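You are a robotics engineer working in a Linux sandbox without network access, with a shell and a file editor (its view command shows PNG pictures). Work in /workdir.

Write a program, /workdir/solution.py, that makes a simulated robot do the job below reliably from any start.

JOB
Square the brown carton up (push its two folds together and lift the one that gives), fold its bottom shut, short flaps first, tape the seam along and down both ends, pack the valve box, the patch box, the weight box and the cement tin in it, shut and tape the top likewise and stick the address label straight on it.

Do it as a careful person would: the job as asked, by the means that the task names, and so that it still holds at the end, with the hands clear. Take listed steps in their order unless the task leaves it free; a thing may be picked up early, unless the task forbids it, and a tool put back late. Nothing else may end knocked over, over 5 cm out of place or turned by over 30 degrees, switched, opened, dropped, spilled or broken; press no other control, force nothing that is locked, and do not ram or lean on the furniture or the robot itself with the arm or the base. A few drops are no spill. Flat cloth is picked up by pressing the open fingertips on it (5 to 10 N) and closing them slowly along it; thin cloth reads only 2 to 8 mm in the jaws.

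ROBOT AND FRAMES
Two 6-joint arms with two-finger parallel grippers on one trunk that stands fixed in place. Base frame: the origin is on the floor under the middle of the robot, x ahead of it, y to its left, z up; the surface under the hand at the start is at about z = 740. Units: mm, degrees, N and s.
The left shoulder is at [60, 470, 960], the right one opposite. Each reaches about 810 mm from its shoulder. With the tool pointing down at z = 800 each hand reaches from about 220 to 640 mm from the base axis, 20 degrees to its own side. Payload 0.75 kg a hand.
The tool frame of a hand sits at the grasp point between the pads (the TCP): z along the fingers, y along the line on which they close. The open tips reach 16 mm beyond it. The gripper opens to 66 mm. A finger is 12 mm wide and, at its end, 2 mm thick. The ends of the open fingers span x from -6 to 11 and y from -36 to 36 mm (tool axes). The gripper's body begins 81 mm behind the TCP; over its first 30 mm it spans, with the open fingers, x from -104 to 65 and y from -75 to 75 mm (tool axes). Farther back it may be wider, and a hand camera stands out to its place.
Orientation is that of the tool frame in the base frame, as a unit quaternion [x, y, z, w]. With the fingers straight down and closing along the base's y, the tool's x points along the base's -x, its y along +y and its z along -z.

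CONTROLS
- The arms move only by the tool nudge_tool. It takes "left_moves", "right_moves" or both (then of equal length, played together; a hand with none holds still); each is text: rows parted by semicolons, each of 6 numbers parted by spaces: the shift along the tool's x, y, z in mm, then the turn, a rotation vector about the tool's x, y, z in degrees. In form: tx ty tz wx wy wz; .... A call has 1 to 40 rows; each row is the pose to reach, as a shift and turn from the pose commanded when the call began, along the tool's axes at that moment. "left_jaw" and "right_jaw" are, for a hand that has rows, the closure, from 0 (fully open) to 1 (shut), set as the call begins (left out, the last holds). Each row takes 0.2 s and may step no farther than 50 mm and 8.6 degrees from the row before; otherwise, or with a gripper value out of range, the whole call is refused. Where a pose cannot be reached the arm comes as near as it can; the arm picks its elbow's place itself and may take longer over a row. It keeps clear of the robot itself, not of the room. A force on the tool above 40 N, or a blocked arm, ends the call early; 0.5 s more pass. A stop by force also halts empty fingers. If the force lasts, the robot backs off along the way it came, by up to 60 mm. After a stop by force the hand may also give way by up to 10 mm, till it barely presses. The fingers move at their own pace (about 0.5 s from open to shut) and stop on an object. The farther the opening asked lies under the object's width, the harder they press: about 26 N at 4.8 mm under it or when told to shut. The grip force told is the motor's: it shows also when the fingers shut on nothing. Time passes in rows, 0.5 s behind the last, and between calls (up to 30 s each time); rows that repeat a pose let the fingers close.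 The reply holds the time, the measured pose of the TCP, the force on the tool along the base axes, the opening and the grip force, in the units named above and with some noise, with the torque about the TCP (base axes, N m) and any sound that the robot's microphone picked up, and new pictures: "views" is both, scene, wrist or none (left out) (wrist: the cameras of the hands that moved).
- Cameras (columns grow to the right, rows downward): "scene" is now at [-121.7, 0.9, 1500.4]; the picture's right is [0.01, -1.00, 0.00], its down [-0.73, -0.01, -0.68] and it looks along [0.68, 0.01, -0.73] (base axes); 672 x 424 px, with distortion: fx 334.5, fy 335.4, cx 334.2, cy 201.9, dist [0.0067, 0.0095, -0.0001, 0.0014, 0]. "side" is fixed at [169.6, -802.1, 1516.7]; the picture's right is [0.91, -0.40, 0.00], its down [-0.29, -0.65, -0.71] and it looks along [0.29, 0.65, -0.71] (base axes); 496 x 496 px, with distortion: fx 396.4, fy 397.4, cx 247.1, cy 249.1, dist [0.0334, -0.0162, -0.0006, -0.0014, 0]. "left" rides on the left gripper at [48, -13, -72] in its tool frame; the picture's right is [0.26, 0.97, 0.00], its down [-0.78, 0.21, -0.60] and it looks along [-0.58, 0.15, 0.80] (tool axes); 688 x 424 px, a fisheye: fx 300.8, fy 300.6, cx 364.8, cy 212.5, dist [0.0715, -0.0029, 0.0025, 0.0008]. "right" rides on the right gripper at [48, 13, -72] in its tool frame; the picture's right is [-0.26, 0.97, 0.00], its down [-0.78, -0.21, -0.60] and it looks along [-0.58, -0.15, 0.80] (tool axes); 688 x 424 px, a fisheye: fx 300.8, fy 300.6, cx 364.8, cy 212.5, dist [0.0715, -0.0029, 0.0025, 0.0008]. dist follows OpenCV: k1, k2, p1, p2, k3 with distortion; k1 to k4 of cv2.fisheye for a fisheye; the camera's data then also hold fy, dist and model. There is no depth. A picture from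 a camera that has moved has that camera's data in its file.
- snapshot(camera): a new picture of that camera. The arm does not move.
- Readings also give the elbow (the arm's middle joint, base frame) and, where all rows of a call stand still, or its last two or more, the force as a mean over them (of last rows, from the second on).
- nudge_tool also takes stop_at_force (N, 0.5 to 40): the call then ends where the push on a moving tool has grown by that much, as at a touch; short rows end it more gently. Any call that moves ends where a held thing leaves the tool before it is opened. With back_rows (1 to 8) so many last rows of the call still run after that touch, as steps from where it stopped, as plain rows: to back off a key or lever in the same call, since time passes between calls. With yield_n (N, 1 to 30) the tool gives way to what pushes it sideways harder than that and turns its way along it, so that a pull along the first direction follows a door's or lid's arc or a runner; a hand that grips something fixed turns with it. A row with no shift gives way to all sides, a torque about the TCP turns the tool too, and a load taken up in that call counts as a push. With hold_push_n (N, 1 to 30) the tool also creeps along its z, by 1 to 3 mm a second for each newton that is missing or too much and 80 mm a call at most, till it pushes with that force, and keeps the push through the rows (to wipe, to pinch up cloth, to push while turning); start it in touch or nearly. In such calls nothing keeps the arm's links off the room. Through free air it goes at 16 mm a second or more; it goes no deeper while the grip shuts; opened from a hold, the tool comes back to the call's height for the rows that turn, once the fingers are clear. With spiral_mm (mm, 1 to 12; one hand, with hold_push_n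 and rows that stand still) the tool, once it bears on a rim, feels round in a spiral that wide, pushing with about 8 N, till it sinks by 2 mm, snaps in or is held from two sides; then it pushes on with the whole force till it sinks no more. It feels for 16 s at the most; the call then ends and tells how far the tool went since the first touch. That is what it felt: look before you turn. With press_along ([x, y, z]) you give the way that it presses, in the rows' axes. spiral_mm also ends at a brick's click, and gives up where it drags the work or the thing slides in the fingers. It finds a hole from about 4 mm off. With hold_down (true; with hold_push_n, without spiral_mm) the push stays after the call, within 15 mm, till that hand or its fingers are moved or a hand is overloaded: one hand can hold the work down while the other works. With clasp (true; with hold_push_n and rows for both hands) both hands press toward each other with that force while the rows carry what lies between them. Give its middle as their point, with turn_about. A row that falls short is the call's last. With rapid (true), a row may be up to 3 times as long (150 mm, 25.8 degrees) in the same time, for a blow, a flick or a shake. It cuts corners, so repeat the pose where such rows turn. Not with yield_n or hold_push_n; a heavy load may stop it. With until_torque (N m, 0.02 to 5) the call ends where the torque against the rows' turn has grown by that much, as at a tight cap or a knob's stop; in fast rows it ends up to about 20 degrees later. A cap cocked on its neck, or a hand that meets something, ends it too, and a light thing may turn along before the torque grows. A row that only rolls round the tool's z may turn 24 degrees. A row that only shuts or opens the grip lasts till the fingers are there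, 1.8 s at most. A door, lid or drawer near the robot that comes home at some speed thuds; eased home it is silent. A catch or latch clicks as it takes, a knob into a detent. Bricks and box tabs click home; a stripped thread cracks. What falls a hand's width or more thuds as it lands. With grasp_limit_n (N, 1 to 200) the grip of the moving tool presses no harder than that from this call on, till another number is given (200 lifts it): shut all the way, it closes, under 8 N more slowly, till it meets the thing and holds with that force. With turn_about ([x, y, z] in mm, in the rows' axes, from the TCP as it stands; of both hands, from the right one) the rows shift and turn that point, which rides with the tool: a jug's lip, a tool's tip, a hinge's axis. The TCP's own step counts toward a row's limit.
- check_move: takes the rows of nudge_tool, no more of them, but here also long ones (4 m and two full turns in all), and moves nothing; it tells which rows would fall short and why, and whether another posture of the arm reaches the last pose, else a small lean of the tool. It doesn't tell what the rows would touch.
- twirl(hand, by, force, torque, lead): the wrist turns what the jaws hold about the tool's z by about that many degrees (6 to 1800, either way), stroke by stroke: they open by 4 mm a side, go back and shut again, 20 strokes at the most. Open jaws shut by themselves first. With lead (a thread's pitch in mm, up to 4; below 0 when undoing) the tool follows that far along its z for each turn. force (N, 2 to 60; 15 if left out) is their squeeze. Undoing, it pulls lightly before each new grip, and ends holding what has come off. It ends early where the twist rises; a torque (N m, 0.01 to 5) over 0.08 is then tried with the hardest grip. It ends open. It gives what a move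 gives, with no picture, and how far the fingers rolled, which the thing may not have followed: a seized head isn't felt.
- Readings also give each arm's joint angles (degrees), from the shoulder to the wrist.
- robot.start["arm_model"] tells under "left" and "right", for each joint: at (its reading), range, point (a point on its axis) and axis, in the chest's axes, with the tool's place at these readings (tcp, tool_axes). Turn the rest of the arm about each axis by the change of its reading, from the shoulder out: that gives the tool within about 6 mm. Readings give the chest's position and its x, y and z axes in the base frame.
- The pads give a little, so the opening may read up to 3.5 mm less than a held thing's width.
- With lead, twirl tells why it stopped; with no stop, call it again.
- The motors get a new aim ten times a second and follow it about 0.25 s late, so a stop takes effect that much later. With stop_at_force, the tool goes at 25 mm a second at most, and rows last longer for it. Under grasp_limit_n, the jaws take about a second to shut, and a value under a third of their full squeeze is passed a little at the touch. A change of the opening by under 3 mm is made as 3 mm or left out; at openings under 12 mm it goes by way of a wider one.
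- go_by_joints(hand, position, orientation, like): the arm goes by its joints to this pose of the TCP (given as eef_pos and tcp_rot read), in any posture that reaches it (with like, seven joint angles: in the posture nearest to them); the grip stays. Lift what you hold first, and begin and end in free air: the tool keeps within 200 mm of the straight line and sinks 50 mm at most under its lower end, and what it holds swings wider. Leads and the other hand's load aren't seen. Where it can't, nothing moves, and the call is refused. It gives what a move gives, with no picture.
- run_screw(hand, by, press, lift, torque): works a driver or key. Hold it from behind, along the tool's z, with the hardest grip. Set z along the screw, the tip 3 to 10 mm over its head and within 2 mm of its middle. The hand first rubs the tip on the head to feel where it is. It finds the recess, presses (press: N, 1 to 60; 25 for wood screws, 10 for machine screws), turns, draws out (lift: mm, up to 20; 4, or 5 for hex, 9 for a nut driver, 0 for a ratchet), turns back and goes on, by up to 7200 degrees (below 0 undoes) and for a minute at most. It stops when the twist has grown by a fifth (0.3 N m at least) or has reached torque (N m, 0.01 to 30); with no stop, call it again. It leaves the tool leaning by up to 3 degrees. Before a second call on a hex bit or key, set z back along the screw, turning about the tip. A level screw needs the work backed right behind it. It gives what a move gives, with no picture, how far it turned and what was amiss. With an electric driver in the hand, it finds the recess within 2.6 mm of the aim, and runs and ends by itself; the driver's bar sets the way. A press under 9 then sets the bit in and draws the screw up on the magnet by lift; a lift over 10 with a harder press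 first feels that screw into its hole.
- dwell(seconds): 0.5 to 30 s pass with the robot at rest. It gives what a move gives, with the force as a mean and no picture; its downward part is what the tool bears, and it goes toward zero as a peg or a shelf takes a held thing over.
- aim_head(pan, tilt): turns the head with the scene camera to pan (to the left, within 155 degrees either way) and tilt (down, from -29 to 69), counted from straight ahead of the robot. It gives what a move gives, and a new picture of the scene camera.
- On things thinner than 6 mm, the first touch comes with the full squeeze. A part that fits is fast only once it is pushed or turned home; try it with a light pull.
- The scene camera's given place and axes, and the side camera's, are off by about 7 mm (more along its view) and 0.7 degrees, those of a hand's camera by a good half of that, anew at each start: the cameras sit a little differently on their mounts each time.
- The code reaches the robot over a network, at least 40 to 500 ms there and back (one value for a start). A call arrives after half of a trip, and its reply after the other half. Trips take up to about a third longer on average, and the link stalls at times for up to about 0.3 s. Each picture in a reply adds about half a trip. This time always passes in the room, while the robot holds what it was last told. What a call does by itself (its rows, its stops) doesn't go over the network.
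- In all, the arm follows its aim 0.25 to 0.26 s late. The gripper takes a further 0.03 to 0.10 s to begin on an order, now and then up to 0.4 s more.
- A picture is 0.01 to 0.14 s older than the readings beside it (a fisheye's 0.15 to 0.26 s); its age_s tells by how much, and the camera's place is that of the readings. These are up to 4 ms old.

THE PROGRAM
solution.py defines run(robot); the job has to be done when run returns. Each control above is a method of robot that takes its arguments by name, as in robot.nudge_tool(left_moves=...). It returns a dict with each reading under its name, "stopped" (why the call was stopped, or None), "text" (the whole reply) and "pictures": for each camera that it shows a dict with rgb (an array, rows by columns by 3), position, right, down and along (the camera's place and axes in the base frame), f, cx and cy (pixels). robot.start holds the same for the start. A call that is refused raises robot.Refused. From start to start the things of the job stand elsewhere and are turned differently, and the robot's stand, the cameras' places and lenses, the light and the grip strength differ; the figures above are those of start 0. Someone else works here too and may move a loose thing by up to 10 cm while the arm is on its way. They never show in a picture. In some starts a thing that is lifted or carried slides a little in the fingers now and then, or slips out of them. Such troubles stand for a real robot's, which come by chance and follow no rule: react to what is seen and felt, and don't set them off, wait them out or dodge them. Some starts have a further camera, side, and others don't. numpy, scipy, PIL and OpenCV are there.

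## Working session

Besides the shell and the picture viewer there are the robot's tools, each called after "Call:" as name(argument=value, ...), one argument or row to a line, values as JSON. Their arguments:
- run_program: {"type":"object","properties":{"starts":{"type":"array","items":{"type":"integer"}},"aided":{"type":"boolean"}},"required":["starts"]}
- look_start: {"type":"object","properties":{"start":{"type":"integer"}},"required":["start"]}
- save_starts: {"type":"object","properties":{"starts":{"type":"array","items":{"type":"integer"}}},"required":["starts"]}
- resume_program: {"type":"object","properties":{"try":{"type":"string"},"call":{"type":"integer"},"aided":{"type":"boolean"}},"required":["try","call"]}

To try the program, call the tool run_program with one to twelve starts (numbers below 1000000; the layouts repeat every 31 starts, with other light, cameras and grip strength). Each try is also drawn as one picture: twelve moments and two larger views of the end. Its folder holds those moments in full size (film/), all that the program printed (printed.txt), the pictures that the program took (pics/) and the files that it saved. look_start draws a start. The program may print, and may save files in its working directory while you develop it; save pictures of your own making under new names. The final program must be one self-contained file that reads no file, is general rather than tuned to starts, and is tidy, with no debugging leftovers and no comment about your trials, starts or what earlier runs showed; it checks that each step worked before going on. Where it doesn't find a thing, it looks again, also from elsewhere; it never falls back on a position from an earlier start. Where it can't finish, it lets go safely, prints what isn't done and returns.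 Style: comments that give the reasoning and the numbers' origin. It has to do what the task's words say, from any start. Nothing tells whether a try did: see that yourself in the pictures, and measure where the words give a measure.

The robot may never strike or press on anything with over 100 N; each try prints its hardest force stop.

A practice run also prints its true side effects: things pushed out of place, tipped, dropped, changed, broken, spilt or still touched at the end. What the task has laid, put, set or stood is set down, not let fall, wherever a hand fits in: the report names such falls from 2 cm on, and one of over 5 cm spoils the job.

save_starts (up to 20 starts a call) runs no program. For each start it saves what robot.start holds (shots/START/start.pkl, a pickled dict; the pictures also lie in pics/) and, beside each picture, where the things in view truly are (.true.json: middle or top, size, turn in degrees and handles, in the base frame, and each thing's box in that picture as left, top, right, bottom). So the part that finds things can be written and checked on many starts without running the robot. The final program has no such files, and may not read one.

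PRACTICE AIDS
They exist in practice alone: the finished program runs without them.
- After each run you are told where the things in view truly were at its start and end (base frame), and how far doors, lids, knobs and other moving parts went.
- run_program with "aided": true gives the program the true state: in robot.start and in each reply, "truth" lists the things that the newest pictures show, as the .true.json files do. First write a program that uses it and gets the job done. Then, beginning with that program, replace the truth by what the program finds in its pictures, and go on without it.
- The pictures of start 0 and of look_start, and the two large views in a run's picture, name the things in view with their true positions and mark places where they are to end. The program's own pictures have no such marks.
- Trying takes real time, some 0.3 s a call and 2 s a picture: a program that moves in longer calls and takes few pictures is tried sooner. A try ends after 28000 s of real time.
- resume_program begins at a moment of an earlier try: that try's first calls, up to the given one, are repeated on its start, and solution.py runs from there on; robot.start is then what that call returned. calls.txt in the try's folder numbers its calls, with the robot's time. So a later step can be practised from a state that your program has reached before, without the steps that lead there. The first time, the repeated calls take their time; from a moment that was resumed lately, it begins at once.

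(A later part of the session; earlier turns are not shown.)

```bash
cd /workdir && cat src/c_robot.py src/e_room.py
```

```text
# ---------------------------------------------------------------- self-calibration
# The wrists' readings are off by degrees and the cameras sit a little askew. Both stay so for the whole job,
# so they are found once: the rays to a feature that two pictures share have to meet.

# Hand poses for it (x, y off the middle, z, lean ahead, lean inward, roll), varied so that every joint turns.
# The bench lies to the right, so the middle is at y = -60.
SURVEY = ((330, 330, 960, 0.0, 0.0, -60), (450, 340, 930, 0.6, 0.1, 0), (460, 200, 1000, 0.5, 0.9, 60),
          (300, 170, 930, 0.1, 0.7, -50), (380, 150, 1010, 0.0, 0.3, 40), (500, 280, 980, 0.9, 0.4, -40),
          (300, 360, 900, 0.3, 0.7, 70), (400, 260, 900, -0.1, 0.0, 10))
# Unknowns, with the spreads that the robot's description gives: joints and camera mount of each arm, head camera.
ARM_SPREAD = [0.7] * 3 + [4.0] * 3 + [4.0] * 3 + [0.3] * 3
SPREAD = np.array(ARM_SPREAD + ARM_SPREAD + [6.0] * 3 + [0.6] * 3)
FIRST = {L: 0, R: 12, "scene": 24}


def survey_pose(hand, k):
    x, y, z, ahead, inward, roll = SURVEY[k]
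    m = MIRROR[hand]
    return pose((x, -m * y - 60, z), axes(vec(ahead, m * inward, -1), Y) @ rot(Z, m * roll))


def true_camera(errors, name, given, q):
    e = errors[FIRST[name]:]
    if name == "scene":
        return given @ pose(e[:3], rotv(e[3:6]))
    return fk(name, q + e[:6]) @ inv(fk(name, q)) @ given @ pose(e[6:9], rotv(e[9:12]))


def shared_features(views):
    """For features seen in two pictures: the pictures' numbers and the rays in the cameras' axes."""
    sift = cv2.SIFT_create(1500, contrastThreshold=0.02)
    found = []
    for view in views:
        points, words = sift.detectAndCompute(cv2.cvtColor(view.rgb, cv2.COLOR_RGB2GRAY), None)
        found.append((view.ray([p.pt for p in points]) @ view.pose[:3, :3], words))
    shared = []
    for i, j in itertools.combinations(range(len(views)), 2):
        pairs = [a for a, b in cv2.BFMatcher().knnMatch(found[i][1], found[j][1], k=2) if a.distance < 0.75 * b.distance]
        a, b = found[i][0][[p.queryIdx for p in pairs]], found[j][0][[p.trainIdx for p in pairs]]
        # A feature that stays put in the picture is on the hand itself.
        keep = (a[:, 2] > 0.3) & (b[:, 2] > 0.3) & (np.linalg.norm(a - b, axis=1) > 0.01)
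        a, b = a[keep], b[keep]
        if len(a) >= 15:
            agree = cv2.findEssentialMat(a[:, :2] / a[:, 2:], b[:, :2] / b[:, 2:], np.eye(3), cv2.RANSAC, 0.999, 0.004)[1]
            keep = [] if agree is None else np.flatnonzero(agree.ravel())
            if len(keep) >= 12:
                shared += [(i, j, a[k], b[k]) for k in keep[::1 + len(keep) // 80]]
    if len(shared) < 500:
        raise Trouble("too few features to calibrate by")
    return [np.array(column) for column in zip(*shared)]


def calibrate(shots):
    """shots: (camera, view as given, joint readings). Returns the errors and the median miss in pixels."""
    first, second, rays_a, rays_b = shared_features([view for _, view, _ in shots])

    def misses(errors):
        c = np.array([true_camera(errors, name, view.pose, q) for name, view, q in shots])
        a = np.einsum("nij,nj->ni", c[first, :3, :3], rays_a)
        b = np.einsum("nij,nj->ni", c[second, :3, :3], rays_b)
        base = c[second, :3, 3] - c[first, :3, 3]
        na, nb = np.cross(base, a), np.cross(base, b)
        return 300 * np.sum(na * b, 1) / np.sqrt(np.sum(na * na + nb * nb, 1))

    errors = np.zeros(len(SPREAD))
    # False matches count for less and less.
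    for scale, bound in ((8.0, np.arcsinh), (4.0, np.tanh), (1.0, np.tanh)):
        errors = least_squares(lambda e: np.r_[scale * bound(misses(e) / scale), 0.7 * e / SPREAD], errors, max_nfev=20).x
    return errors, float(np.median(np.abs(misses(errors))))


# ---------------------------------------------------------------- the robot

OPEN = 66.0
TIP = 16.0      # the fingertips reach this far beyond the TCP
# The hand cameras' nominal places; only used to aim them.
CAMERA = {hand: pose((48, 13 * m, -72), axes((-0.58, -0.15 * m, 0.80), vec(-0.78, -0.21 * m, -0.60))) for hand, m in MIRROR.items()}


def tips(point, along, mount):
    """The tool pose with its fingertips at point, its fingers along a direction and its wide mount toward another."""
    r = axes(along, x=-np.asarray(mount, float))
    return pose(np.asarray(point, float) - TIP * r[:, 2], r)


def eye_at(hand, eye, target, down):
    """The tool pose whose camera is at eye and looks at target."""
    return pose(eye, axes(np.subtract(target, eye), np.asarray(down, float))) @ inv(CAMERA[hand])


def softness(hand, q):
    """Per joint: how far it sags, and by how much friction holds it back (degrees, fitted to readings of free moves)."""
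    elbow, wrist, tool = links(hand, q)
    shoulder, out = SHOULDER[hand], rot(Z, MIRROR[hand] * q[0])[:, 0]
    masses = (elbow + wrist) / 2 + wrist + 110 * tool[:3, 2]
    on_shoulder = ((shoulder + elbow) / 2 + masses - 3 * shoulder) @ out / 1000
    on_elbow = (masses - 2 * elbow) @ out / 1000
    return vec(0, 1.55 * on_shoulder, 0.7 * on_elbow, 0, 0, 0), vec(0.2, 0.62 + 0.5 * abs(on_shoulder), 0.46, 0.3, 0.3, 0.3)


class Arm:
    """aim is the true pose that is wanted; told is what the controller got, with sag, friction and errors allowed for."""

    def __init__(self, hand):
        self.hand = hand
        self.side, self.bias = np.zeros(6), np.zeros(6)
        self.jaw, self.load = OPEN, None
        self.q = self.pose = self.read = self.aim = self.told = self.force = self.width = None

    def take(self, reply):
        h = self.hand
        self.read = pose(reply[h + "_eef_pos"], Rotation.from_quat(reply[h + "_tcp_rot"]).as_matrix())
        self.q = np.delete(np.array(reply[h + "_joint angles"], float), 2) + ZERO[h]
        self.pose = fk(h, self.q)
        self.force, self.width = np.array(reply[h + "_ft_force"], float), reply[h + "_grip_width"]

    def halt(self):
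        self.aim, self.told, self.bias = self.pose.copy(), self.read.copy(), np.zeros(6)

    def aimed_joints(self):
        q = ik(self.hand, self.aim, self.q)
        return self.q if q is None else q

    def order(self, q, before):
        """The joint readings to ask for, so that the arm gets from before to q."""
        self.side = np.clip(self.side + (q - before) / 0.15, -1, 1)
        self.bias = self.bias * np.exp(-np.abs(q - before).max() / 40)
        sag, friction = softness(self.hand, q)
        return q - ZERO[self.hand] - sag + self.side * friction + self.bias


class Bot:
    def __init__(self, robot):
        self.robot = robot
        self.arm = {hand: Arm(hand) for hand in (L, R)}
        self.errors = np.zeros(len(SPREAD))
        self.casts = {}
        self.reply, self.heard = None, []
        self.take(robot.start)
        for arm in self.arm.values():
            arm.halt()

    def take(self, reply):
        self.reply = reply
        self.heard += re.findall(r"\w+", " ".join(re.findall(r"heard:(.*)", reply.get("text", ""))))
        for arm in self.arm.values():
            if arm.hand + "_eef_pos" in reply:
                arm.take(reply)
            # After any stop the controller holds both arms where they are.
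            if reply.get("stopped"):
                arm.halt()

    def call(self, control, **arguments):
        try:
            self.take(getattr(self.robot, control)(**arguments))
        except self.robot.Refused as refusal:
            raise Trouble(f"{control} was refused: {refusal}") from None
        if self.reply.get("stopped"):
            raise Trouble(f"a move was stopped: {self.reply['stopped']}")
        short = re.findall(r"(left|right) hand out of reach", self.reply.get("text", "")) if control == "nudge_tool" else []
        # The controller's aim is then wherever the arm got to; a joint move makes it known again.
        for hand in short:
            self.jump(hand, self.arm[hand].q)
        if short:
            raise Trouble(f"the {short[0]} arm fell short")

    def jump(self, hand, q):
        """Goes by the joints: the only way to bend the wrist the other way."""
        arm = self.arm[hand]
        order = arm.order(q, arm.q)
        told = fk(hand, order)
        self.call("go_by_joints", hand=hand, position=told[:3, 3].tolist(), like=np.insert(order, 2, 0).tolist(),
                  orientation=Rotation.from_matrix(told[:3, :3]).as_quat().tolist())
        arm.aim, arm.told = fk(hand, q), told

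    def send(self, paths, jaws=None, rest=0, **options):
        """Plays the hands' poses together, one a row, and then rests for some rows. jaws: openings in mm."""
        count = max(map(len, paths.values())) + rest
        paths = {hand: (list(path) + [path[-1]] * count)[:count] for hand, path in paths.items()}
        orders = {}
        for hand, path in paths.items():
            arm = self.arm[hand]
            first = arm.aimed_joints()
            joints = follow(hand, path, first)
            if joints is None:
                raise Trouble(f"the {hand} arm can't reach {path[-1][:3, 3].round()}")
            orders[hand] = [arm.told] + [fk(hand, arm.order(q, before)) for before, q in zip([first] + joints, joints)]
        for hand, opening in (jaws or {}).items():
            self.arm[hand].jaw = opening
            options[hand + "_jaw"] = float(np.clip(1 - opening / OPEN, 0, 1))
        rows = []
        for k in range(count):
            parts = max(len(between(order[k], order[k + 1], 49, 8.4)) for order in orders.values())
            rows += [(k, {hand: blend(order[k], order[k + 1], (i + 1) / parts) for hand, order in orders.items()}) for i in range(parts)]
        for begin in range(0, len(rows), 40):
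            batch = rows[begin:begin + 40]
            for hand in paths:
                arm = self.arm[hand]
                steps = [inv(arm.told) @ row[hand] for _, row in batch]
                options[hand + "_moves"] = ";".join(" ".join(f"{v:.3f}" for v in (*t[:3, 3], *logr(t[:3, :3]))) for t in steps)
                arm.told, arm.aim = batch[-1][1][hand], paths[hand][batch[-1][0]]
            self.call("nudge_tool", **options)

    def move(self, goals, mm=30, deg=6, **options):
        """Straight lines to a pose, or through a list of them; the hands pass their corners together."""
        goals = {hand: [self.arm[hand].aim] + (goal if isinstance(goal, list) else [goal]) for hand, goal in goals.items()}
        paths = {hand: [] for hand in goals}
        for k in range(1, max(map(len, goals.values()))):
            legs = {hand: (goal[min(k, len(goal)) - 1], goal[min(k, len(goal) - 1)]) for hand, goal in goals.items()}
            count = max(len(between(a, b, mm, deg)) for a, b in legs.values())
            for hand, (a, b) in legs.items():
                paths[hand] += [blend(a, b, (i + 1) / count) for i in range(count)]
        self.send(paths, **options)

    def shift(self, shifts, **options):
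        self.move({hand: shifted(self.arm[hand].aim, d) for hand, d in shifts.items()}, **options)

    def settle(self, *hands):
        """Makes up for what friction has left. Only for hands in free air: in touch it would press."""
        for hand in hands:
            arm = self.arm[hand]
            miss = arm.aimed_joints() - arm.q
            off = np.abs(miss) > 0.12
            arm.bias = arm.bias + miss * (off & (miss * arm.side > 0))
            arm.side = np.where(off, np.sign(miss), arm.side)
        self.send({hand: [self.arm[hand].aim] for hand in hands}, rest=1)

    def grip(self, jaws, rows=4, **options):
        self.send({hand: [self.arm[hand].aim] * rows for hand in jaws}, jaws, **options)

    def raw_view(self, camera):
        self.call("snapshot", camera=camera)
        return View(self.reply["pictures"][camera])

    def see(self, camera="scene"):
        view = self.raw_view(camera)
        view.pose = true_camera(self.errors, camera, view.pose, self.arm[camera].q - ZERO[camera] if camera in self.arm else None)
        view.tone = view.tone - self.casts[camera]
        return view

    def survey(self):
        for hand, arm in self.arm.items():
            # At the start the controller's aim is not where the hand has sagged to; a joint move sets it anew.
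            self.jump(hand, arm.q)
        self.call("aim_head", pan=-8, tilt=52)
        shots = []
        for k in range(len(SURVEY)):
            self.send({hand: joint_line(hand, arm.aimed_joints(), ik(hand, survey_pose(hand, k), arm.q))
                       for hand, arm in self.arm.items()}, rest=2)
            shots += [(hand, self.raw_view(hand), arm.q) for hand, arm in self.arm.items()]
            if k == 1:
                shots.append(("scene", self.raw_view("scene"), None))
        self.errors, miss = calibrate(shots)
        if miss > 1.0:
            raise Trouble("the cameras' pictures don't agree")
        for hand, arm in self.arm.items():
            zero, aimed = self.errors[FIRST[hand]:][:6], arm.aimed_joints()
            ZERO[hand], arm.q, arm.aim = zero, arm.q + zero, fk(hand, aimed + zero)
            arm.pose = fk(hand, arm.q)
        for name, view, q in shots:
            view.pose = true_camera(self.errors, name, view.pose, q)
        self.casts = {camera: colour_cast([view for name, view, _ in shots if name == camera]) for camera in FIRST}


def joint_line(hand, a, b):
    """The tool's poses while the joints go evenly from a to b, a row apart."""
    fine = [fk(hand, a + (b - a) * k / 12) for k in range(13)]
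    count = max(1, math.ceil(12 * max(max(d / 42, r / 7.5) for d, r in map(gap, fine, fine[1:]))), math.ceil(np.abs(b - a).max() / 12))
    return [fk(hand, a + (b - a) * (k + 1) / count) for k in range(count)]


# ---------------------------------------------------------------- what is where, and keeping clear of it

# The hand as balls (x, y, z, radius in the tool's frame), from the sizes given and from pictures of it.
# A finger thickens from 2 mm at its end to 42 mm; its balls are (x, how far outside the pad, z, radius).
FINGER = [(x, out, z, r) for out, z, r in ((0, 13, 3), (3.5, 2, 4.5), (6.5, -12, 7)) for x in (-3, 8)] + [(2, 10, -32, 12), (0, 14, -58, 18)]
BODY = [(50, 0, -98, 16), (-45, 0, -112, 22), (-83, 0, -113, 22), (0, 0, -135, 38), (0, 0, -190, 40)]
# The gun with its roll, in its own frame.
GUN_BALLS = np.array([(0, 0, 0, 27), (-40, 22, 0, 30), (-105, 59, 0, 58), (-150, 10, 0, 30), (-230, 33, 0, 22), (-280, 33, 0, 22)], float)


def placed(t, balls):
    return np.column_stack([at(t, balls[:, :3]), balls[:, 3]])


def hand_balls(hand, poses, opening=OPEN):
    own = [(x, s * (opening / 2 + out), z, r) for s in (1, -1) for x, out, z, r in FINGER] + BODY + [(50, 13 * MIRROR[hand], -76, 16)]
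    # The fingers' carriages stand out beyond their rail as they open.
    own += [(x, s * max(41, 27 + opening / 2), -96, 16) for x in (-10, 10) for s in (-1, -0.5, 0, 0.5, 1)]
    return np.vstack([placed(t, np.array(own, float)) for t in poses])


def arm_balls(arm, q):
    elbow, wrist, tool = links(arm.hand, q)
    forearm = [(*(elbow + s * (wrist - elbow)), 42) for s in np.linspace(0, 0.85, 6)] + [(*wrist_motor(arm.hand, q), 32)]
    return np.vstack([forearm, hand_balls(arm.hand, [tool], arm.jaw)] + ([] if arm.load is None else [placed(tool, arm.load)]))


def points_as_balls(points, radius=0.0):
    return np.column_stack([points, np.full(len(points), radius)])


class Solid:
    """An upright box in a frame, from corner low to corner high, with its upright edges rounded by round_by."""

    def __init__(self, frame, low, high, round_by=0.0):
        self.into = inv(frame @ pose(np.add(low, high) / 2))
        self.half = np.subtract(high, low) / 2 - (round_by, round_by, 0)
        self.round_by = round_by

    def clearance(self, balls):
        d = np.abs(at(self.into, balls[:, :3])) - self.half
        flat = np.hypot(*np.maximum(d[:, :2], 0).T) + np.minimum(d[:, :2].max(1), 0) - self.round_by
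        away = np.hypot(np.maximum(flat, 0), np.maximum(d[:, 2], 0)) + np.minimum(np.maximum(flat, d[:, 2]), 0)
        return float(np.min(away - balls[:, 3], initial=999))


def good_solid(name, frame):
    a, b, h = GOODS[name]
    return Solid(frame, (-a / 2, -b / 2, 0), (a / 2, b / 2, h), a / 2 if name == TIN else 0)


def carton_solid(top, above):
    return Solid(top, (-95, -130, TABLE - top[2, 3]), (95, 130, above))


def gun_solids(frame):
    return [Solid(frame, (-159, 5, -29), (-51, 113, 29), 54), Solid(frame, (-295, 20, -29), (-160, 46, 18)),
            Solid(frame, (-180, -12, -29), (12, 32, 26))]


def feeder_solids(label):
    return [Solid(label, (-34, -60, -75), (86, 60, 2)), Solid(label, (-58, -39, -3), (0, 39, 2))]


class Room:
    """solids holds a list of Solid under each name."""

    def __init__(self):
        self.front = self.left = None
        self.solids = {"stand": [Solid(np.eye(4), (-400, -900, 0), (STAND_EDGE, 900, STAND_TOP))]}

    def clearance(self, balls, skip=(), only=None):
        names = [name for name in only or self.solids if name in self.solids and name not in skip]
        return min((solid.clearance(balls) for name in names for solid in self.solids[name]), default=999.0)

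    def map_bench(self, view, known):
        """Finds the bench's front and left edges, and whatever else stands on it. known: point clouds to leave out."""
        xs, ys = np.arange(190, 670, 5.0), np.arange(-950, 750, 5.0)
        pixels = view.pixel(grid(xs, ys, [TABLE])).reshape(len(xs), len(ys), 2)
        wood = colour_mask(view, "wood").astype(np.uint8)
        for points in known:
            cv2.fillConvexPoly(wood, cv2.convexHull(view.pixel(points).round().astype(np.int32)), 1)
        bare = (view.read(pixels, wood) > 0) & view.holds(pixels)
        bare = cv2.morphologyEx(bare.astype(np.uint8), cv2.MORPH_OPEN, disc(5)) > 0
        # The top's front face is wood too, and seems to add a little.
        self.front = np.median(xs[bare[:, np.abs(ys + 200) < 300].argmax(0)]) + 5
        self.left = np.median(ys[::-1][bare[xs > self.front + 20, ::-1].argmax(1)])
        # The picture board and the stock cartons stand at the bench's back; nothing of the job lies as far.
        self.solids["back"] = [Solid(np.eye(4), (self.front + 422, -1200, 0), (1200, 900, 1150))]
        taken = ~bare & (xs > self.front + 20)[:, None] & (ys < self.left - 15) & (ys > self.left - 1280)
        taken = cv2.morphologyEx(cv2.morphologyEx(taken.astype(np.uint8), cv2.MORPH_OPEN, disc(5)), cv2.MORPH_CLOSE, disc(9))
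        self.solids["spares"] = []
        for contour in cv2.findContours(taken, cv2.RETR_EXTERNAL, cv2.CHAIN_APPROX_NONE)[0]:
            if cv2.contourArea(contour) > 80:
                points = np.column_stack([xs[contour[:, 0, 1]], ys[contour[:, 0, 0]], np.full(len(contour), TABLE)])
                middle, radius = cv2.minEnclosingCircle(np.float32(points[:, :2]))
                # A patch includes the bench that the thing hides; a spare roll of tape is taken at its real size.
                x, miss = fit_outline(view, view.pixel(points), lambda x: ring(*x, 54, (TABLE, TABLE + 48)), [middle], 99)
                if miss < 9:
                    middle, radius = x, 57
                self.solids["spares"].append(Solid(level(*middle, 0), (-radius, -radius, 0), (radius, radius, 50), radius))


def raised(q):
    return q - vec(0, 20, 0, 0, 0, 0)


def drawn_in(q):
    """The wrist 1300 mm up and near the shoulder: there the hand clears the open carton however it is turned."""
    return np.r_[q[0], -15, 95, q[3:]]


def aside(q, bend):
    return np.r_[10, -15, 95, q[3], bend, q[5]]


class Mover(Bot):
    """The robot in its room: it finds ways that touch nothing."""

    def __init__(self, robot):
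        super().__init__(robot)
        self.room = Room()

    def room_for(self, hand, q, skip=()):
        """How near the arm comes to anything, the bench and the other arm included."""
        balls = arm_balls(self.arm[hand], q)
        other = self.arm[R if hand == L else L]
        others = arm_balls(other, other.q)
        apart = np.linalg.norm(balls[:, None, :3] - others[:, :3], axis=2) - balls[:, 3:] - others[:, 3]
        return min(self.room.clearance(balls, skip), apart.min(), np.min(balls[:, 2] - balls[:, 3]) - TABLE)

    def go(self, hand, goal, skip=()):
        """To the joint angles goal, by the first of several ways that leaves room."""
        arm = self.arm[hand]
        start = arm.aimed_joints()
        out, back = [raised(start), drawn_in(start)], [drawn_in(goal), raised(goal)]
        if start[4] * goal[4] > 0:
            detours = [[], out[:1], back[1:], out[:1] + back[1:], out + back, out + [aside(start, start[4]), aside(goal, goal[4])] + back]
        else:
            # With the wrist nearly straight, the hand stays almost in place while the wrist turns over.
            over = [aside(start, math.copysign(25, start[4])), aside(goal, math.copysign(25, goal[4]))]
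            detours = [out[:1] + over + back[1:], out + over + back]
        wanted = min(25, min(self.room_for(hand, q, skip) for q in (start, goal)) - 3)
        tried = []
        for detour in detours:
            route = [start] + [q for q in detour if slack_of_joints(hand, q) > 0] + [goal]
            room = min(self.room_for(hand, a + (b - a) * s, skip) for a, b in zip(route, route[1:])
                       for s in np.linspace(0, 1, 2 + int(np.abs(b - a).max() // 4)))
            tried.append((room, route))
            if room >= wanted:
                break
        room, route = max(tried, key=lambda t: t[0])
        if room < min(wanted, 5):
            raise Trouble(f"no free way for the {hand} arm")
        poses = []
        for a, b in zip(route, route[1:]):
            if a[4] * b[4] > 0:
                poses += joint_line(hand, a, b)
            else:
                self.send({hand: poses})
                self.jump(hand, b)
                poses = []
        self.send({hand: poses})

    def travel(self, hand, path, bend=None, skip=()):
        """To the first of the poses, in a posture that carries through all of them."""
        now = self.arm[hand].q
        options = [(slack, q) for slack, q in ways(hand, path, bend) if slack > -2]
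        if not options:
            raise Trouble(f"the {hand} arm can't reach {path[0][:3, 3].round()}")
        self.go(hand, max(options, key=lambda o: min(o[0], 10) - 0.01 * np.abs(o[1] - now).sum())[1], skip)

    def clear_off(self, *hands):
        """High up and out of the head camera's view of the bench."""
        for hand in hands:
            q = self.arm[hand].aimed_joints()
            self.go(hand, aside(q, math.copysign(45, q[4])))
```

```bash
cd /workdir && cat src/f_moves.py src/d_things.py
```

```text
# ---------------------------------------------------------------- the hands' poses for each step
# flat is the frame on the bench under the flat carton's left fold; top is that of the opened carton (see tube).

def flat_balls(flat):
    return points_as_balls(dots(flat_model((*flat[:2, 3], yaw_of(flat)))[0][:4], [12, 18, 12, 18])[0] - 4 * Z, 6)


def carton_balls(top, depth, above):
    """The carton's walls, from depth under the frame to above over it."""
    rim = [(x, y) for x in np.linspace(-84, 84, 7) for y in np.linspace(-119, 119, 9) if abs(x) == 84 or abs(y) == 119]
    return placed(top, np.array([(x, y, z, 6) for x, y in rim for z in np.linspace(6 - depth, above - 6, 8)]))


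def on_flat(point, height):
    """The right hand's shut fingertips on the flat carton; steep, so that the pads are on the card."""
    return tips((*point[:2], TABLE + 13 + height), lean(12, Y), Y)


def dragged(flat, point, shift):
    """The flat carton's frames as a fingertip drags it: it swings in behind the finger like a trailer.

    Its friction acts as if spread 135 mm round a point 185 mm from the left fold (from drags at nine points)."""
    frames, count = [flat], math.ceil(norm(shift) / 15)
    for k in range(count):
        lever = point + shift * k / count - at(frames[-1], (0, -185, 0))
        turn = math.degrees(np.cross(lever, shift / count)[2] / (135 ** 2 + lever @ lever))
        frames.append(pose(point + shift * (k + 1) / count, rot(Z, turn)) @ pose(-point - shift * k / count) @ frames[-1])
    return frames


def at_left_fold(flat, out, height, slant=22):
    return flat @ tips((0, out, height), lean(slant, -Y), -Y)


def at_right_fold(flat, out, height):
    return flat @ tips((0, -FLAT_LONG - out, height), lean(25, Y), Y)


def raising(flat, angle):
    """The right fingers carry the raised fold round its wall's lower hinge.

    Only a push toward the other fold opens the carton without tipping it, so the fingers come upright and take the
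    fold on their sides. They aim some way into it, as the arm gives 1 mm for each newton."""
    along = lean(np.interp(angle, (15, 40, 60), (25, 0, -8)), Y)
    fold = vec(0, -241 - 170 * cos(angle) + np.interp(angle, (15, 40, 90), (19, 9, 3)), 5 + 170 * sin(angle))
    return flat @ tips(fold + np.interp(angle, (40, 80), (2, 14)) * along, along, Y)


def shearing(base, angle, out=0, back=False):
    """One hand's tips low on one wall, the other's high on the other: the pair bends the lying carton over.
    base is the frame under the middle of the wall that it lies on."""
    left, right = (150, 85) if back else (90, 155)
    return {L: base @ tips((0, 120 + out - left * cos(angle), 2 + left * sin(angle)), lean(72, -Y), -Y),
            R: base @ tips((0, -120 - out - right * cos(angle), 2 + right * sin(angle)), lean(65 if back else 10, Y), Y)}


def lying_spot(flat):
    """The carton is let slide to the right as it is bent over, so that the left hand needs no more room."""
    return flat @ pose(-170 * Y)


def squaring_paths(flat):
    bent = [shearing(flat @ pose(-120 * Y), 90), shearing(lying_spot(flat), 135), shearing(lying_spot(flat), 85, 30)]
    return {L: [at_left_fold(flat, 10, 70), at_left_fold(flat, 10, 6), at_left_fold(flat, 2, 9, 50)] + [b[L] for b in bent],
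            R: [at_right_fold(flat, 14, 70), at_right_fold(flat, 14, 7)] + [raising(flat, a) for a in (20, 40, 60, 90)] + [b[R] for b in bent]}


def on_long_flap(side, angle, radius, along, off=0.0):
    return vec(side * (HALF_SHORT - radius * sin(angle) + off * cos(angle)), along, radius * cos(angle) + off * sin(angle))


def pushing_short(top, hand, angle, off=3.5):
    """Both open fingertips on the outside of the short flap at that hand's end, 60 mm from its hinge."""
    side = -MIRROR[hand]
    point = (0, side * (HALF_LONG - 60 * sin(angle) + off * cos(angle)), 60 * cos(angle) + off * sin(angle) - SHORT_DROP)
    return top @ tips(point, lean(35, -side * Y), side * Y)


def wedging(top, height):
    """The right hand's open fingers between the short flaps' edges. The lean lifts its mount over the far long flap."""
    return top @ tips((5, 0, height), lean(10, X), X)


def pinching(top, angle, depth=22):
    """The left hand takes the far long flap by its left edge, so that a roll of the wrist folds it."""
    return top @ tips(on_long_flap(1, angle, 66, 120 - depth), -Y, vec(-sin(angle), 0, cos(angle)))


def straddling(top, angle, along, off=-1.0):
    """The right hand's open fingers lie across the seam: one tip folds the near long flap, the other ends on the far one."""
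    return top @ tips(on_long_flap(-1, angle, HALF_SHORT - OPEN / 2, along, off) + OPEN / 2 * X, lean(10, Y), -Y)


def holding_seam(top, height):
    """The left hand's open fingers, one on each long flap; it leans far over to leave the gun room."""
    return top @ tips((0, 20, height), lean(50, -Y), -Z)


def holding_aside(top, height):
    """The left hand's shut fingers on the far long flap, near its hinge and clear of the gun's way."""
    return top @ tips((66, 68, height), lean(60, vec(-1, -1.2, 0)), Z)


def on_handle(slant, twist=0, along=-192, height=-5):
    """The right hand on the gun's handle, in the gun's frame. A pinch can't keep the gun from tipping; so the hand
    slants toward the nose, and the handle's tail comes to rest against the palm."""
    return pose((along, 33, height), rot(Z, twist) @ axes(lean(slant, X), -Y))


def rolling(top, along, height, pitch, across=0.0):
    """The gun's frame with its roller over the seam. At pitch 0 its nose points to the carton's -y, at 90 down.
    At the carton's ends the handle swings a little toward the robot, or the arm would not reach."""
    return top @ pose((across, along, height), rot(Z, 8 * cos(pitch)) @ axes(-X, x=-Y * cos(pitch) - Z * sin(pitch)))


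def gun_path(gun):
    """Look, approach, grip and lift. The jaws may come a little askew, to keep the wrist's roll off its end."""
    def path(twist):
        tool = gun @ on_handle(12, twist)
        return [shifted(tool, gun[:3, :3] @ (60, 10, 150)), backed(tool, 60), tool, shifted(tool, 170 * Z)]
    return max(map(path, (0, 4, -4, 8, -8, 12, -12)), key=lambda poses: min(8, ease(R, poses, 1)))


def laying_down(gun, hold):
    """The gun hangs nose down, so its nose comes on the bench first, and the hand then sinks round that point."""
    tool, nose = gun_path(gun)[2], vec(8, 0, -27)
    flat = tool @ inv(on_handle(12))
    return [pose(at(flat @ pose(nose, rot(Y, s * (hold[0] - 12))), (hold[2], 33, hold[3]) - nose), tool[:3, :3])
            for s in np.linspace(1, 0, 7)]


def shoving(axis, out):
    """Both hands against the end walls; low down, they come more from above so as to stay over the robot's stand."""
    low = np.interp(axis[2, 3] - TABLE, (80, 160), (1, 0))
    return {L: axis @ tips((HALF_LONG + 3 + out) * Y, lean(78 - 21 * low, -Y), X),
            R: axis @ tips(-(HALF_LONG + 3 + out) * Y, lean(78 - 12 * low, Y), Z)}


def turning(axis, roll, out):
    """The right's two tips turn the carton round the left's one, as in a lathe; the left joins in for the last
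    45 degrees. Fingertips that slant by more than some 12 degrees are slippery, so both come nearly square.
    The right hand tips over its two as it rolls, so that it comes a little from above both before and after."""
    return {L: axis @ tips((HALF_LONG + 3 + out) * Y, lean(80, -Y), rot(Y, min(roll, 45) - 45) @ X),
            R: axis @ pose(r=rot(Y, roll)) @ tips(-(HALF_LONG + 3 + out) * Y, lean(90 - 8 * cos(roll), Y), Z)}


def at_level(top, height):
    return level(*top[:2, 3], yaw_of(top), TABLE + height)


def turning_steps(top):
    """The axis lies 75 mm from the carton's bottom, which keeps the turning hand off the bench before and after."""
    steps = [(115, 180)] + [(190, roll) for roll in range(180, -1, -15)] + [(88, 0), (73, 0)]
    return [(at_level(top, height), roll) for height, roll in steps]


def standing_path(lying, standing):
    """The right hand takes the upper long flap's edge and tips the carton up over its far lower edge, then turns it.
    At first it points a little down, to stay over the robot's own stand."""
    yaw, path = math.degrees(math.atan2(-lying[0, 1], lying[1, 1])), []
    for share in np.linspace(0, 1, 21):
        angle, way = 90 * min(1, share / 0.75), max(0, share - 0.4) / 0.6
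        turn = rot(Z, yaw + way * (yaw_of(standing) - yaw)) @ rot(Y, angle - 90)
        place = (1 - way) * at(lying, -51 * Z) + way * standing[:3, 3] + 51 * turn[:, 2]
        top = pose((*place[:2], TABLE + (HALF_SHORT + 2) * cos(angle) + ON_FLAPS * sin(angle)), turn)
        path.append(top @ tips((HALF_SHORT, 0, FLAP - 24), lean(max(0, 10 - angle), -X), Y))
    return [backed(path[0], 55)] + path


def opening_for(name):
    """No wider than need be: some goods stand only 3 cm from their neighbours."""
    return GOODS[name][1] + 13.0


def grasps(name):
    """(slant, tool pose in the good's frame): across its width, the pads' middle over its middle, the mount up."""
    height = max(GOODS[name][2] - 24, 11)
    for yaw in range(0, 360, 30 if name == TIN else 180):
        way = vec(cos(yaw), sin(yaw), 0)
        for slant in (12, 24, 0, 36):
            yield slant, tips(height * Z + 11 * sin(slant) * way, lean(slant, way), way)


# Each good's place on the carton's floor (across, along) and the hand's slant there. They stand side by side, as
# the short flaps dip into the carton when they are folded. The slants keep the hand's body between the flaps.
SLOTS = {VALVE: (33, -54, 30), PATCH: (33, 38, 6), WEIGHT: (-33, 38, 6), TIN: (-33, -54, 30)}


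def packing_path(top, name, grasp):
    """From over the flaps at the left end, till the good's lowest edge is on the floor, which is two cards thick."""
    across, along, slant = SLOTS[name]
    turn = top[:3, :3] @ rot(Y, -math.copysign(17, across)) @ axes(lean(slant, -Y), x=Y)
    corners = at(inv(grasp), corners_of(name)) @ turn.T
    tool = pose((*(at(top, (across, along, 0)) - corners.mean(0))[:2], TABLE + 7 - corners[:, 2].min()), turn)
    over = pose(at(top, (0, 25, tool[2, 3] + 210 - top[2, 3])), top[:3, :3] @ axes(lean(max(slant, 20), -Y), x=Y))
    return [over, shifted(tool, 80 * Z), tool]


def good_balls(name):
    a, b, h = GOODS[name]
    if name == TIN:
        return points_as_balls(ring(0, 0, 15, (10, h - 10), 8), 10)
    return points_as_balls(grid(np.linspace(8 - a / 2, a / 2 - 8, 5), np.linspace(8 - b / 2, b / 2 - 8, 3), (8, h - 8)), 9)


def on_label(slant, twist, across=0.0):
    """The left hand on the label's free end, 15 mm in, with that end bent up by slant. In the label's frame."""
    way = vec(cos(twist), sin(twist), 0)
    return pose((15 - LABEL_HALF[0], across, 0), rot(Y, slant)) @ tips((0, 0, 0), way, np.cross(Z, way))


def peeling(label, slant, twist):
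    """Look, approach, pinch and peel."""
    tool = label @ on_label(slant, twist)
    return [shifted(backed(tool, 50), 60 * Z), backed(tool, 30), tool] + [shifted(tool, label[:3, :3] @ d) for d in ((5, 0, 45), (10, 0, 130))]


def label_place(top):
    """As on the picture board: in the middle of one flap, lengthwise."""
    return top @ level(42, 0, -90, 2)


def sticking(top, twist, across=0.0):
    """The label hangs 12 degrees steeper than the fingers. Its far edge is set down first, and the hand sinks round it.
    With less than 30 degrees of slant the lower finger's root would meet the carton before its tip."""
    tool, free = on_label(30, twist, across), 2 * LABEL_HALF[0] - 15
    path = [label_place(top) @ shifted(tool, free * vec(1.04 - cos(angle), 0, sin(angle))) for angle in (42, 34, 24, 14, 4)]
    return [shifted(path[0], 25 * Z)] + path


def dabbing(top, along, height):
    """The right hand's fingertips on the label."""
    return label_place(top) @ tips((along, 0, height), lean(25, -X), -X)


# ---------------------------------------------------------------- the things
# Sizes were measured on the things themselves. The carton's walls are 240 x 170 inside and 3.5 thick.

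HALF_LONG, HALF_SHORT, FLAP = 122.0, 87.0, 85.0     # to the middle of the card
SHORT_DROP = 4.0                                    # the short flaps are hinged this much nearer the middle
ON_FLAPS, ON_BOTTOM = 187.0, 103.0                  # height of the upper long hinges, upside down and upright
FLAT_LONG, FLAT_HALF = 411.0, 136.0


def outline_of(panel):
    return [(panel[k], panel[(k + 1) % 4]) for k in range(4)]


def flat_model(x):
    """The flat carton. x: the middle of its left fold and its yaw; the carton lies toward that frame's -y."""
    frame = level(*x[:3], TABLE + 9)
    top = np.array([(-FLAT_HALF, 0, -3), (FLAT_HALF, 0, -3), (FLAT_HALF, -FLAT_LONG, 2), (-FLAT_HALF, -FLAT_LONG, 2)])
    slots = [((s * 52, -170, 3), (s * FLAT_HALF, -170, 3)) for s in (1, -1)]
    return at(frame, np.array(outline_of(top) + slots)), at(frame, top[None])


def tube(frame, depth, skew, flaps):
    """Lines and panels of the opened carton. The frame is in the middle of one opening, with y along the seam and
    z out of the carton. flaps: how far the flaps at +y, -y, +x and -x are folded in; skew: degrees off square."""
    wide = (HALF_SHORT + 1) * vec(cos(skew), sin(skew), 0)
    long = (HALF_LONG + 1) * Y
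    lines, panels = [], []
    for out, along, drop, angle in zip((long, -long, wide, -wide), (wide, wide, long, long), (SHORT_DROP, SHORT_DROP, 0, 0), flaps):
        inward = -unit(out - along * (out @ along) / (along @ along))
        hinge, foot, side = out - drop * Z, out - (depth - drop * (depth > 150)) * Z, along - 3 * unit(along)
        tip = hinge + FLAP * (Z * cos(angle) + inward * sin(angle))
        panels += [(foot - along, foot + along, hinge + along, hinge - along), (hinge - side, hinge + side, tip + side, tip - side)]
        lines += [(foot - along, foot + along)] + outline_of(panels[-1])
    lines += [(i * long + j * wide - depth * Z, i * long + j * wide) for i in (1, -1) for j in (1, -1)]
    return at(frame, np.array(lines)), at(frame, np.array(panels))


def standing_model(height):
    """x: place and yaw, skew, and the four upper flaps."""
    return lambda x: tube(level(*x[:3], TABLE + height), height, x[3], x[4:])


def lying_frame(x):
    """The frame of the opening that faces the robot, for a carton on its side. x: place, yaw and skew."""
    return level(*x[:3], TABLE + 2 + HALF_SHORT * cos(x[3])) @ pose(-51 * X, rot(Y, -90))


def lying_model(x):
    return tube(lying_frame(x), ON_FLAPS, x[3], (0, 0, 0, 0))


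# The goods: length, width and height, and the colour that each is known by.
VALVE, PATCH, WEIGHT, TIN = "valve box", "patch box", "weight box", "cement tin"
GOODS = {VALVE: (85, 48, 42), PATCH: (80, 52, 32), WEIGHT: (70, 45, 34), TIN: (50, 50, 52)}
COLOUR = {VALVE: "green", PATCH: "red", WEIGHT: "blue", TIN: "yellow"}
# The tape gun lies on its side. Its frame is on the roller, x toward the nose and y toward the roll.
GUN_MIDDLE = TABLE + 29
HANDLE = block((-295, -168), (22, 44), (-17, 17))
HUB = ring(-105, 59, 37, [25], 20)
# The label lies on the feeder, x toward its heading; the peel bar sticks out beside its free end.
FEEDER_TOP = TABLE + 75
LABEL_HALF = vec(57, 38)
LABEL_SHEET = block((-57, 57), (-38, 38), [0])
LABEL_WHITE = np.vstack([LABEL_SHEET, block((-32, -24), (-50, 50), [0])])


def corners_of(name):
    a, b, h = GOODS[name]
    return ring(0, 0, a / 2, (0, h), 20) if name == TIN else block((-a / 2, a / 2), (-b / 2, b / 2), (0, h))


def fit_patches(view, outlines, corners, floor, fits_here, yaws):
    """Fits a shape, whose frame is at the height floor, to each patch. Returns (mean miss, frame), best first."""
    found = []
    for outline in outlines:
        middle = view.at_height(outline, floor + corners[:, 2].mean()).mean(0)
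        if fits_here(middle) and view.holds(outline, 1).all():
            guesses = [(*(middle - rot(Z, yaw) @ corners.mean(0))[:2], yaw) for yaw in yaws]
            x, miss = fit_outline(view, outline, lambda x: at(level(*x, floor), corners), guesses, vec(99, 99, 60))
            found.append((miss, level(*x, floor)))
    return sorted(found, key=lambda f: f[0])


def find_good(view, name, fits_here, floor=TABLE):
    # The tin's white lid reaches 25 mm from its yellow tag.
    print_reach = 32 * view.f[0] / (view.eye[2] - floor - GOODS[name][2])
    outlines = blobs(view, COLOUR[name], print_reach)
    return fit_patches(view, outlines, corners_of(name), floor, fits_here, (0,) if name == TIN else (0, 60, 120))


def find_gun(view):
    """The gun's frame from its red handle and its red hub, or None."""
    outlines = blobs(view, "red")
    handles, hubs = (fit_patches(view, outlines, shape - shape.mean(0) * (1, 1, 0), GUN_MIDDLE, lambda p: p[1] < -150, yaws)
                     for shape, yaws in ((HANDLE, (-50, 0, 50)), (HUB, (0,))))
    apart = (HUB.mean(0) - HANDLE.mean(0)) * (1, 1, 0)
    pairs = [(a + b + abs(norm(hub[:3, 3] - handle[:3, 3]) - norm(apart)), handle[:3, 3], hub[:3, 3])
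             for a, handle in handles for b, hub in hubs]
    miss, handle, hub = min(pairs, key=lambda p: p[0], default=(99, None, None))
    if miss > 20:
        return None
    turn = rot(Z, math.degrees(math.atan2(*(hub - handle)[1::-1]) - math.atan2(apart[1], apart[0])))
    return pose((handle + hub) / 2 - turn @ (HUB.mean(0) + HANDLE.mean(0)) * (0.5, 0.5, 0), turn)


def rim(radius, height, first, last):
    points = [(-105 + radius * cos(a), 59 + radius * sin(a), height) for a in np.linspace(first, last, 1 + (last - first) // 12)]
    return list(zip(points, points[1:]))


def held_gun_model(tool):
    """The rims of the tape roll, as far as the holding hand's camera sees them. x: as for on_handle."""
    lines = np.array(rim(55, 24, 100, 290) + rim(38, 24, 110, 280) + rim(55, -24, 140, 260))
    handle = np.array([[(-295, 21, 17), (-166, 21, 17), (-166, 45, 17), (-295, 45, 17)]])
    return lambda x: tuple(at(tool @ inv(on_handle(*x)), part) for part in (lines, handle))


def label_model(height):
    def model(x):
        sheet = at(level(*x, height), np.array([(1, 1, 0), (1, -1, 0), (-1, -1, 0), (-1, 1, 0)]) * (*LABEL_HALF, 0))
        return np.array(outline_of(sheet)), []
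    return model


def held_label_model(pinch):
    """The label hanging from the fingertips at pinch. x: its shift along and across, its turn and its droop."""
    def model(x):
        spine = [vec(-15, 0, 0), vec(0, 0, 0)]
        for share in (0.55, 1.15, 1.3):
            spine.append(spine[-1] + 33 * rot(Y, share * x[3]) @ X)
        sides = [[point + side * LABEL_HALF[1] * Y for point in spine] for side in (1, -1)]
        lines = [pair for side in sides for pair in zip(side, side[1:])] + [(sides[0][-1], sides[1][-1])]
        return at(pinch @ level(*x[:3], 0), np.array(lines)), []
    return model


def find_label(view, height, white, yaw, fits_here):
    """The label's frame, or None."""
    found = fit_patches(view, blobs(view, "white"), white, height, fits_here, (yaw - 25, yaw + 25))
    if not found or found[0][0] > 8:
        return None
    x, _ = fit_edges([view], label_model(height), (*found[0][1][:2, 3], yaw_of(found[0][1])), (4, 4, 4), (3, 2))
    return level(*x, height)
```

```bash
cd /workdir && for s in 1 2 8; do echo "== $s"; tail -n 12 runs/096_start$s/log.txt | cut -c1-260; done; echo; for s in 4 13 17; do echo "== $s"; grep -n -E "push|lifted|touch" runs/096_start$s/log.txt | cut -c1-230; done; grep -E "push|lifted|touch" runs/090_start0/log.txt | cut -c1-230
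```

```text
== 1
#60 put l at [460.6 117.6 766.3] err [ 1.4 -1.7  2.6] [-0.8 -0.3  0. ] F [ 4.8 -6.   9.2] w 50.7
#62 patch box [460. 120.] 45 ('err', array([25., -1.]), 60, 0)
#62 === done 1 make_room cpu 2 t 145.7
#65 flat [421.1 -79.4  14.5] 0.65 no carton in truth
#65 margin -20.342462745722173 51.741451750836795 14.505345265027358
#70 flat [399.3 -31.    4.1] 0.60 no carton in truth
#70 margin 5.139701241944866 25.734273857129686 4.113799153313268
#75 flat [390.5 -45.1  -2.9] 0.61 no carton in truth
#75 margin 15.947155192285482 10.908785805086005 2.934943869677865
#75 === done 2 slide_flat cpu 1 t None
#80 nudge_tool stopped in row 6 (right hand): the force on the tool passed its limit at 40 N (the readings are from after the stop); the commanded pose is now the measured one 
#80 FAILED 3 square_up Trouble('a move was stopped: stopped in row 6 (right hand): the force on the tool passed its limit at 40 N (the readings are from after the stop); the commanded pose is now the measured one') [('square_up', 1705), ('pry_open', 1651), ('m
== 2
#60 put l at [565.9 254.8 783.6] err [ 1.7 -2.1  4. ] [-0.4 -0.6 -0.4] F [ 1.3 -0.6  6.4] w 49.4
#62 cement tin [565. 255.] -8 ('err', array([ 75., 245.]), 81, 0)
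#62 === done 1 make_room cpu 4 t 129.3
#65 flat [446.2 -44.5   7.4] 0.67 no carton in truth
#65 margin -28.011493600961487 92.59916134313819 7.386763815404347
#70 flat [429.9  -8.8  -5.1] 0.64 no carton in truth
#70 margin -2.261051486168185 65.49749033390111 5.109842284716703
#75 flat [385.8  10.9  -5.8] 0.68 no carton in truth
#75 margin 9.403040635021537 23.454870478873417 5.841889062619396
#75 === done 2 slide_flat cpu 1 t None
#80 nudge_tool stopped in row 6 (right hand): the force on the tool passed its limit at 41 N (the readings are from after the stop); the commanded pose is now the measured one 
#80 FAILED 3 square_up Trouble('a move was stopped: stopped in row 6 (right hand): the force on the tool passed its limit at 41 N (the readings are from after the stop); the commanded pose is now the measured one') [('square_up', 1705), ('pry_open', 1651), ('m
== 8
#45 put l at [576.1 135.3 776.1] err [ 1.9 -0.4  5.4] [-0.4 -0.4  0.1] F [12.2 -8.9 10.9] w 47.2
#47 valve box [575. 135.] 140 ('err', array([270., -57.]), -11, 0)
#47 === done 1 make_room cpu 4 t 94.5
#50 flat [401.4 111.3  -1. ] 0.66 no carton in truth
#50 margin -13.433716883196098 53.52577871326422 0.994563147497956
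#55 flat [380.1  84.2  -0.7] 0.65 no carton in truth
#55 margin 5.924659732641434 19.387335226557365 0.7066968217110493
#60 flat [368.1  75.7   0.2] 0.61 no carton in truth
#60 margin 12.860637120422307 4.8432337711426054 0.23378533535497495
#60 === done 2 slide_flat cpu 1 t None
#65 nudge_tool stopped in row 6 (right hand): the force on the tool passed its limit at 40 N (the readings are from after the stop); the commanded pose is now the measured one 
#65 FAILED 3 square_up Trouble('a move was stopped: stopped in row 6 (right hand): the force on the tool passed its limit at 40 N (the readings are from after the stop); the commanded pose is now the measured one') [('square_up', 1705), ('pry_open', 1651), ('m

== 4
9:#32 plan [380. -60.] 0 margin 25 front 260.0 340.0 [1.1 0.8] touch -24 14
33:#95 touch l at [382.4 -54.1 755.4] err [ 1.7 -2.6  4.5] [-0.5 -0.5 -0.4] F [-4.6  8.7  9. ] w 64.6
34:#95 touch r at [ 407.3 -498.4  756.3] err [1.7 0.2 4.8] [-0.1 -0.3  0.3] F [-11.3  -0.5  18.3] w 66.0
35:#105 push lag 19.0 z 0.7 [ 11.6 -24.3  -7. ] [-5.1 10.4 12.1]
36:#107 lifted K [ 389.7 -257.5  769.6] yaw 4.1 l_z 0.00 h_z 0.00 th 18 lb=0 rb=0 fb=0 kb=0 lt=0 ft=0 kt=0
== 13
9:#32 plan [385. -60.] 0 margin 25 front 300.0 390.0 [2.2 0.5] touch 34 12
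33:#95 touch l at [407.7 -37.  759. ] err [2.5 0.3 8.2] [-0.3 -0.1 -0.1] F [-15.5  20.2  11.5] w 65.3
34:#95 touch r at [ 365.4 -481.9  757.4] err [-0.7  1.5  5.9] [ 0.2 -0.1 -0.2] F [-18.4  -0.6  33.6] w 66.0
35:#106 push lag 18.7 z 0.3 [  4.  -30.5  10. ] [-1.8  8.9 13. ]
36:#108 lifted K [ 397.  -239.   769.2] yaw -4.7 l_z 0.00 h_z -0.00 th 17 lb=0 rb=0 fb=0 kb=0 lt=0 ft=0 kt=0
== 17
9:#32 plan [365. -84.] 0 margin 8 front 230.0 350.0 [0.3 0.1] touch 37 5
#31 plan [380. -60.] 0 margin 25 front 260.0 345.0 [0.2 0.1] touch 34 9
#89 touch l at [383.8 -49.4 757.9] err [ 0.5 -1.8  7.1] [-0.5 -0.3 -0.3] F [-12.   17.7  12.8] w 66.0
#89 touch r at [ 409.4 -494.   759.2] err [-0.1  0.6  7.7] [0.1 0.  0. ] F [-19.7   1.5  28.5] w 66.0
#99 push lag 19.9 z 1.0 [ 11.5 -23.1  -5.9] [-7.6 13.1 14. ]
#101 lifted K [ 387.6 -255.8  769. ] yaw 3.3 l_z 0.00 h_z 0.00 th 17 lb=0 rb=0 lt=0 rt=0 ft=0 kt=0
```

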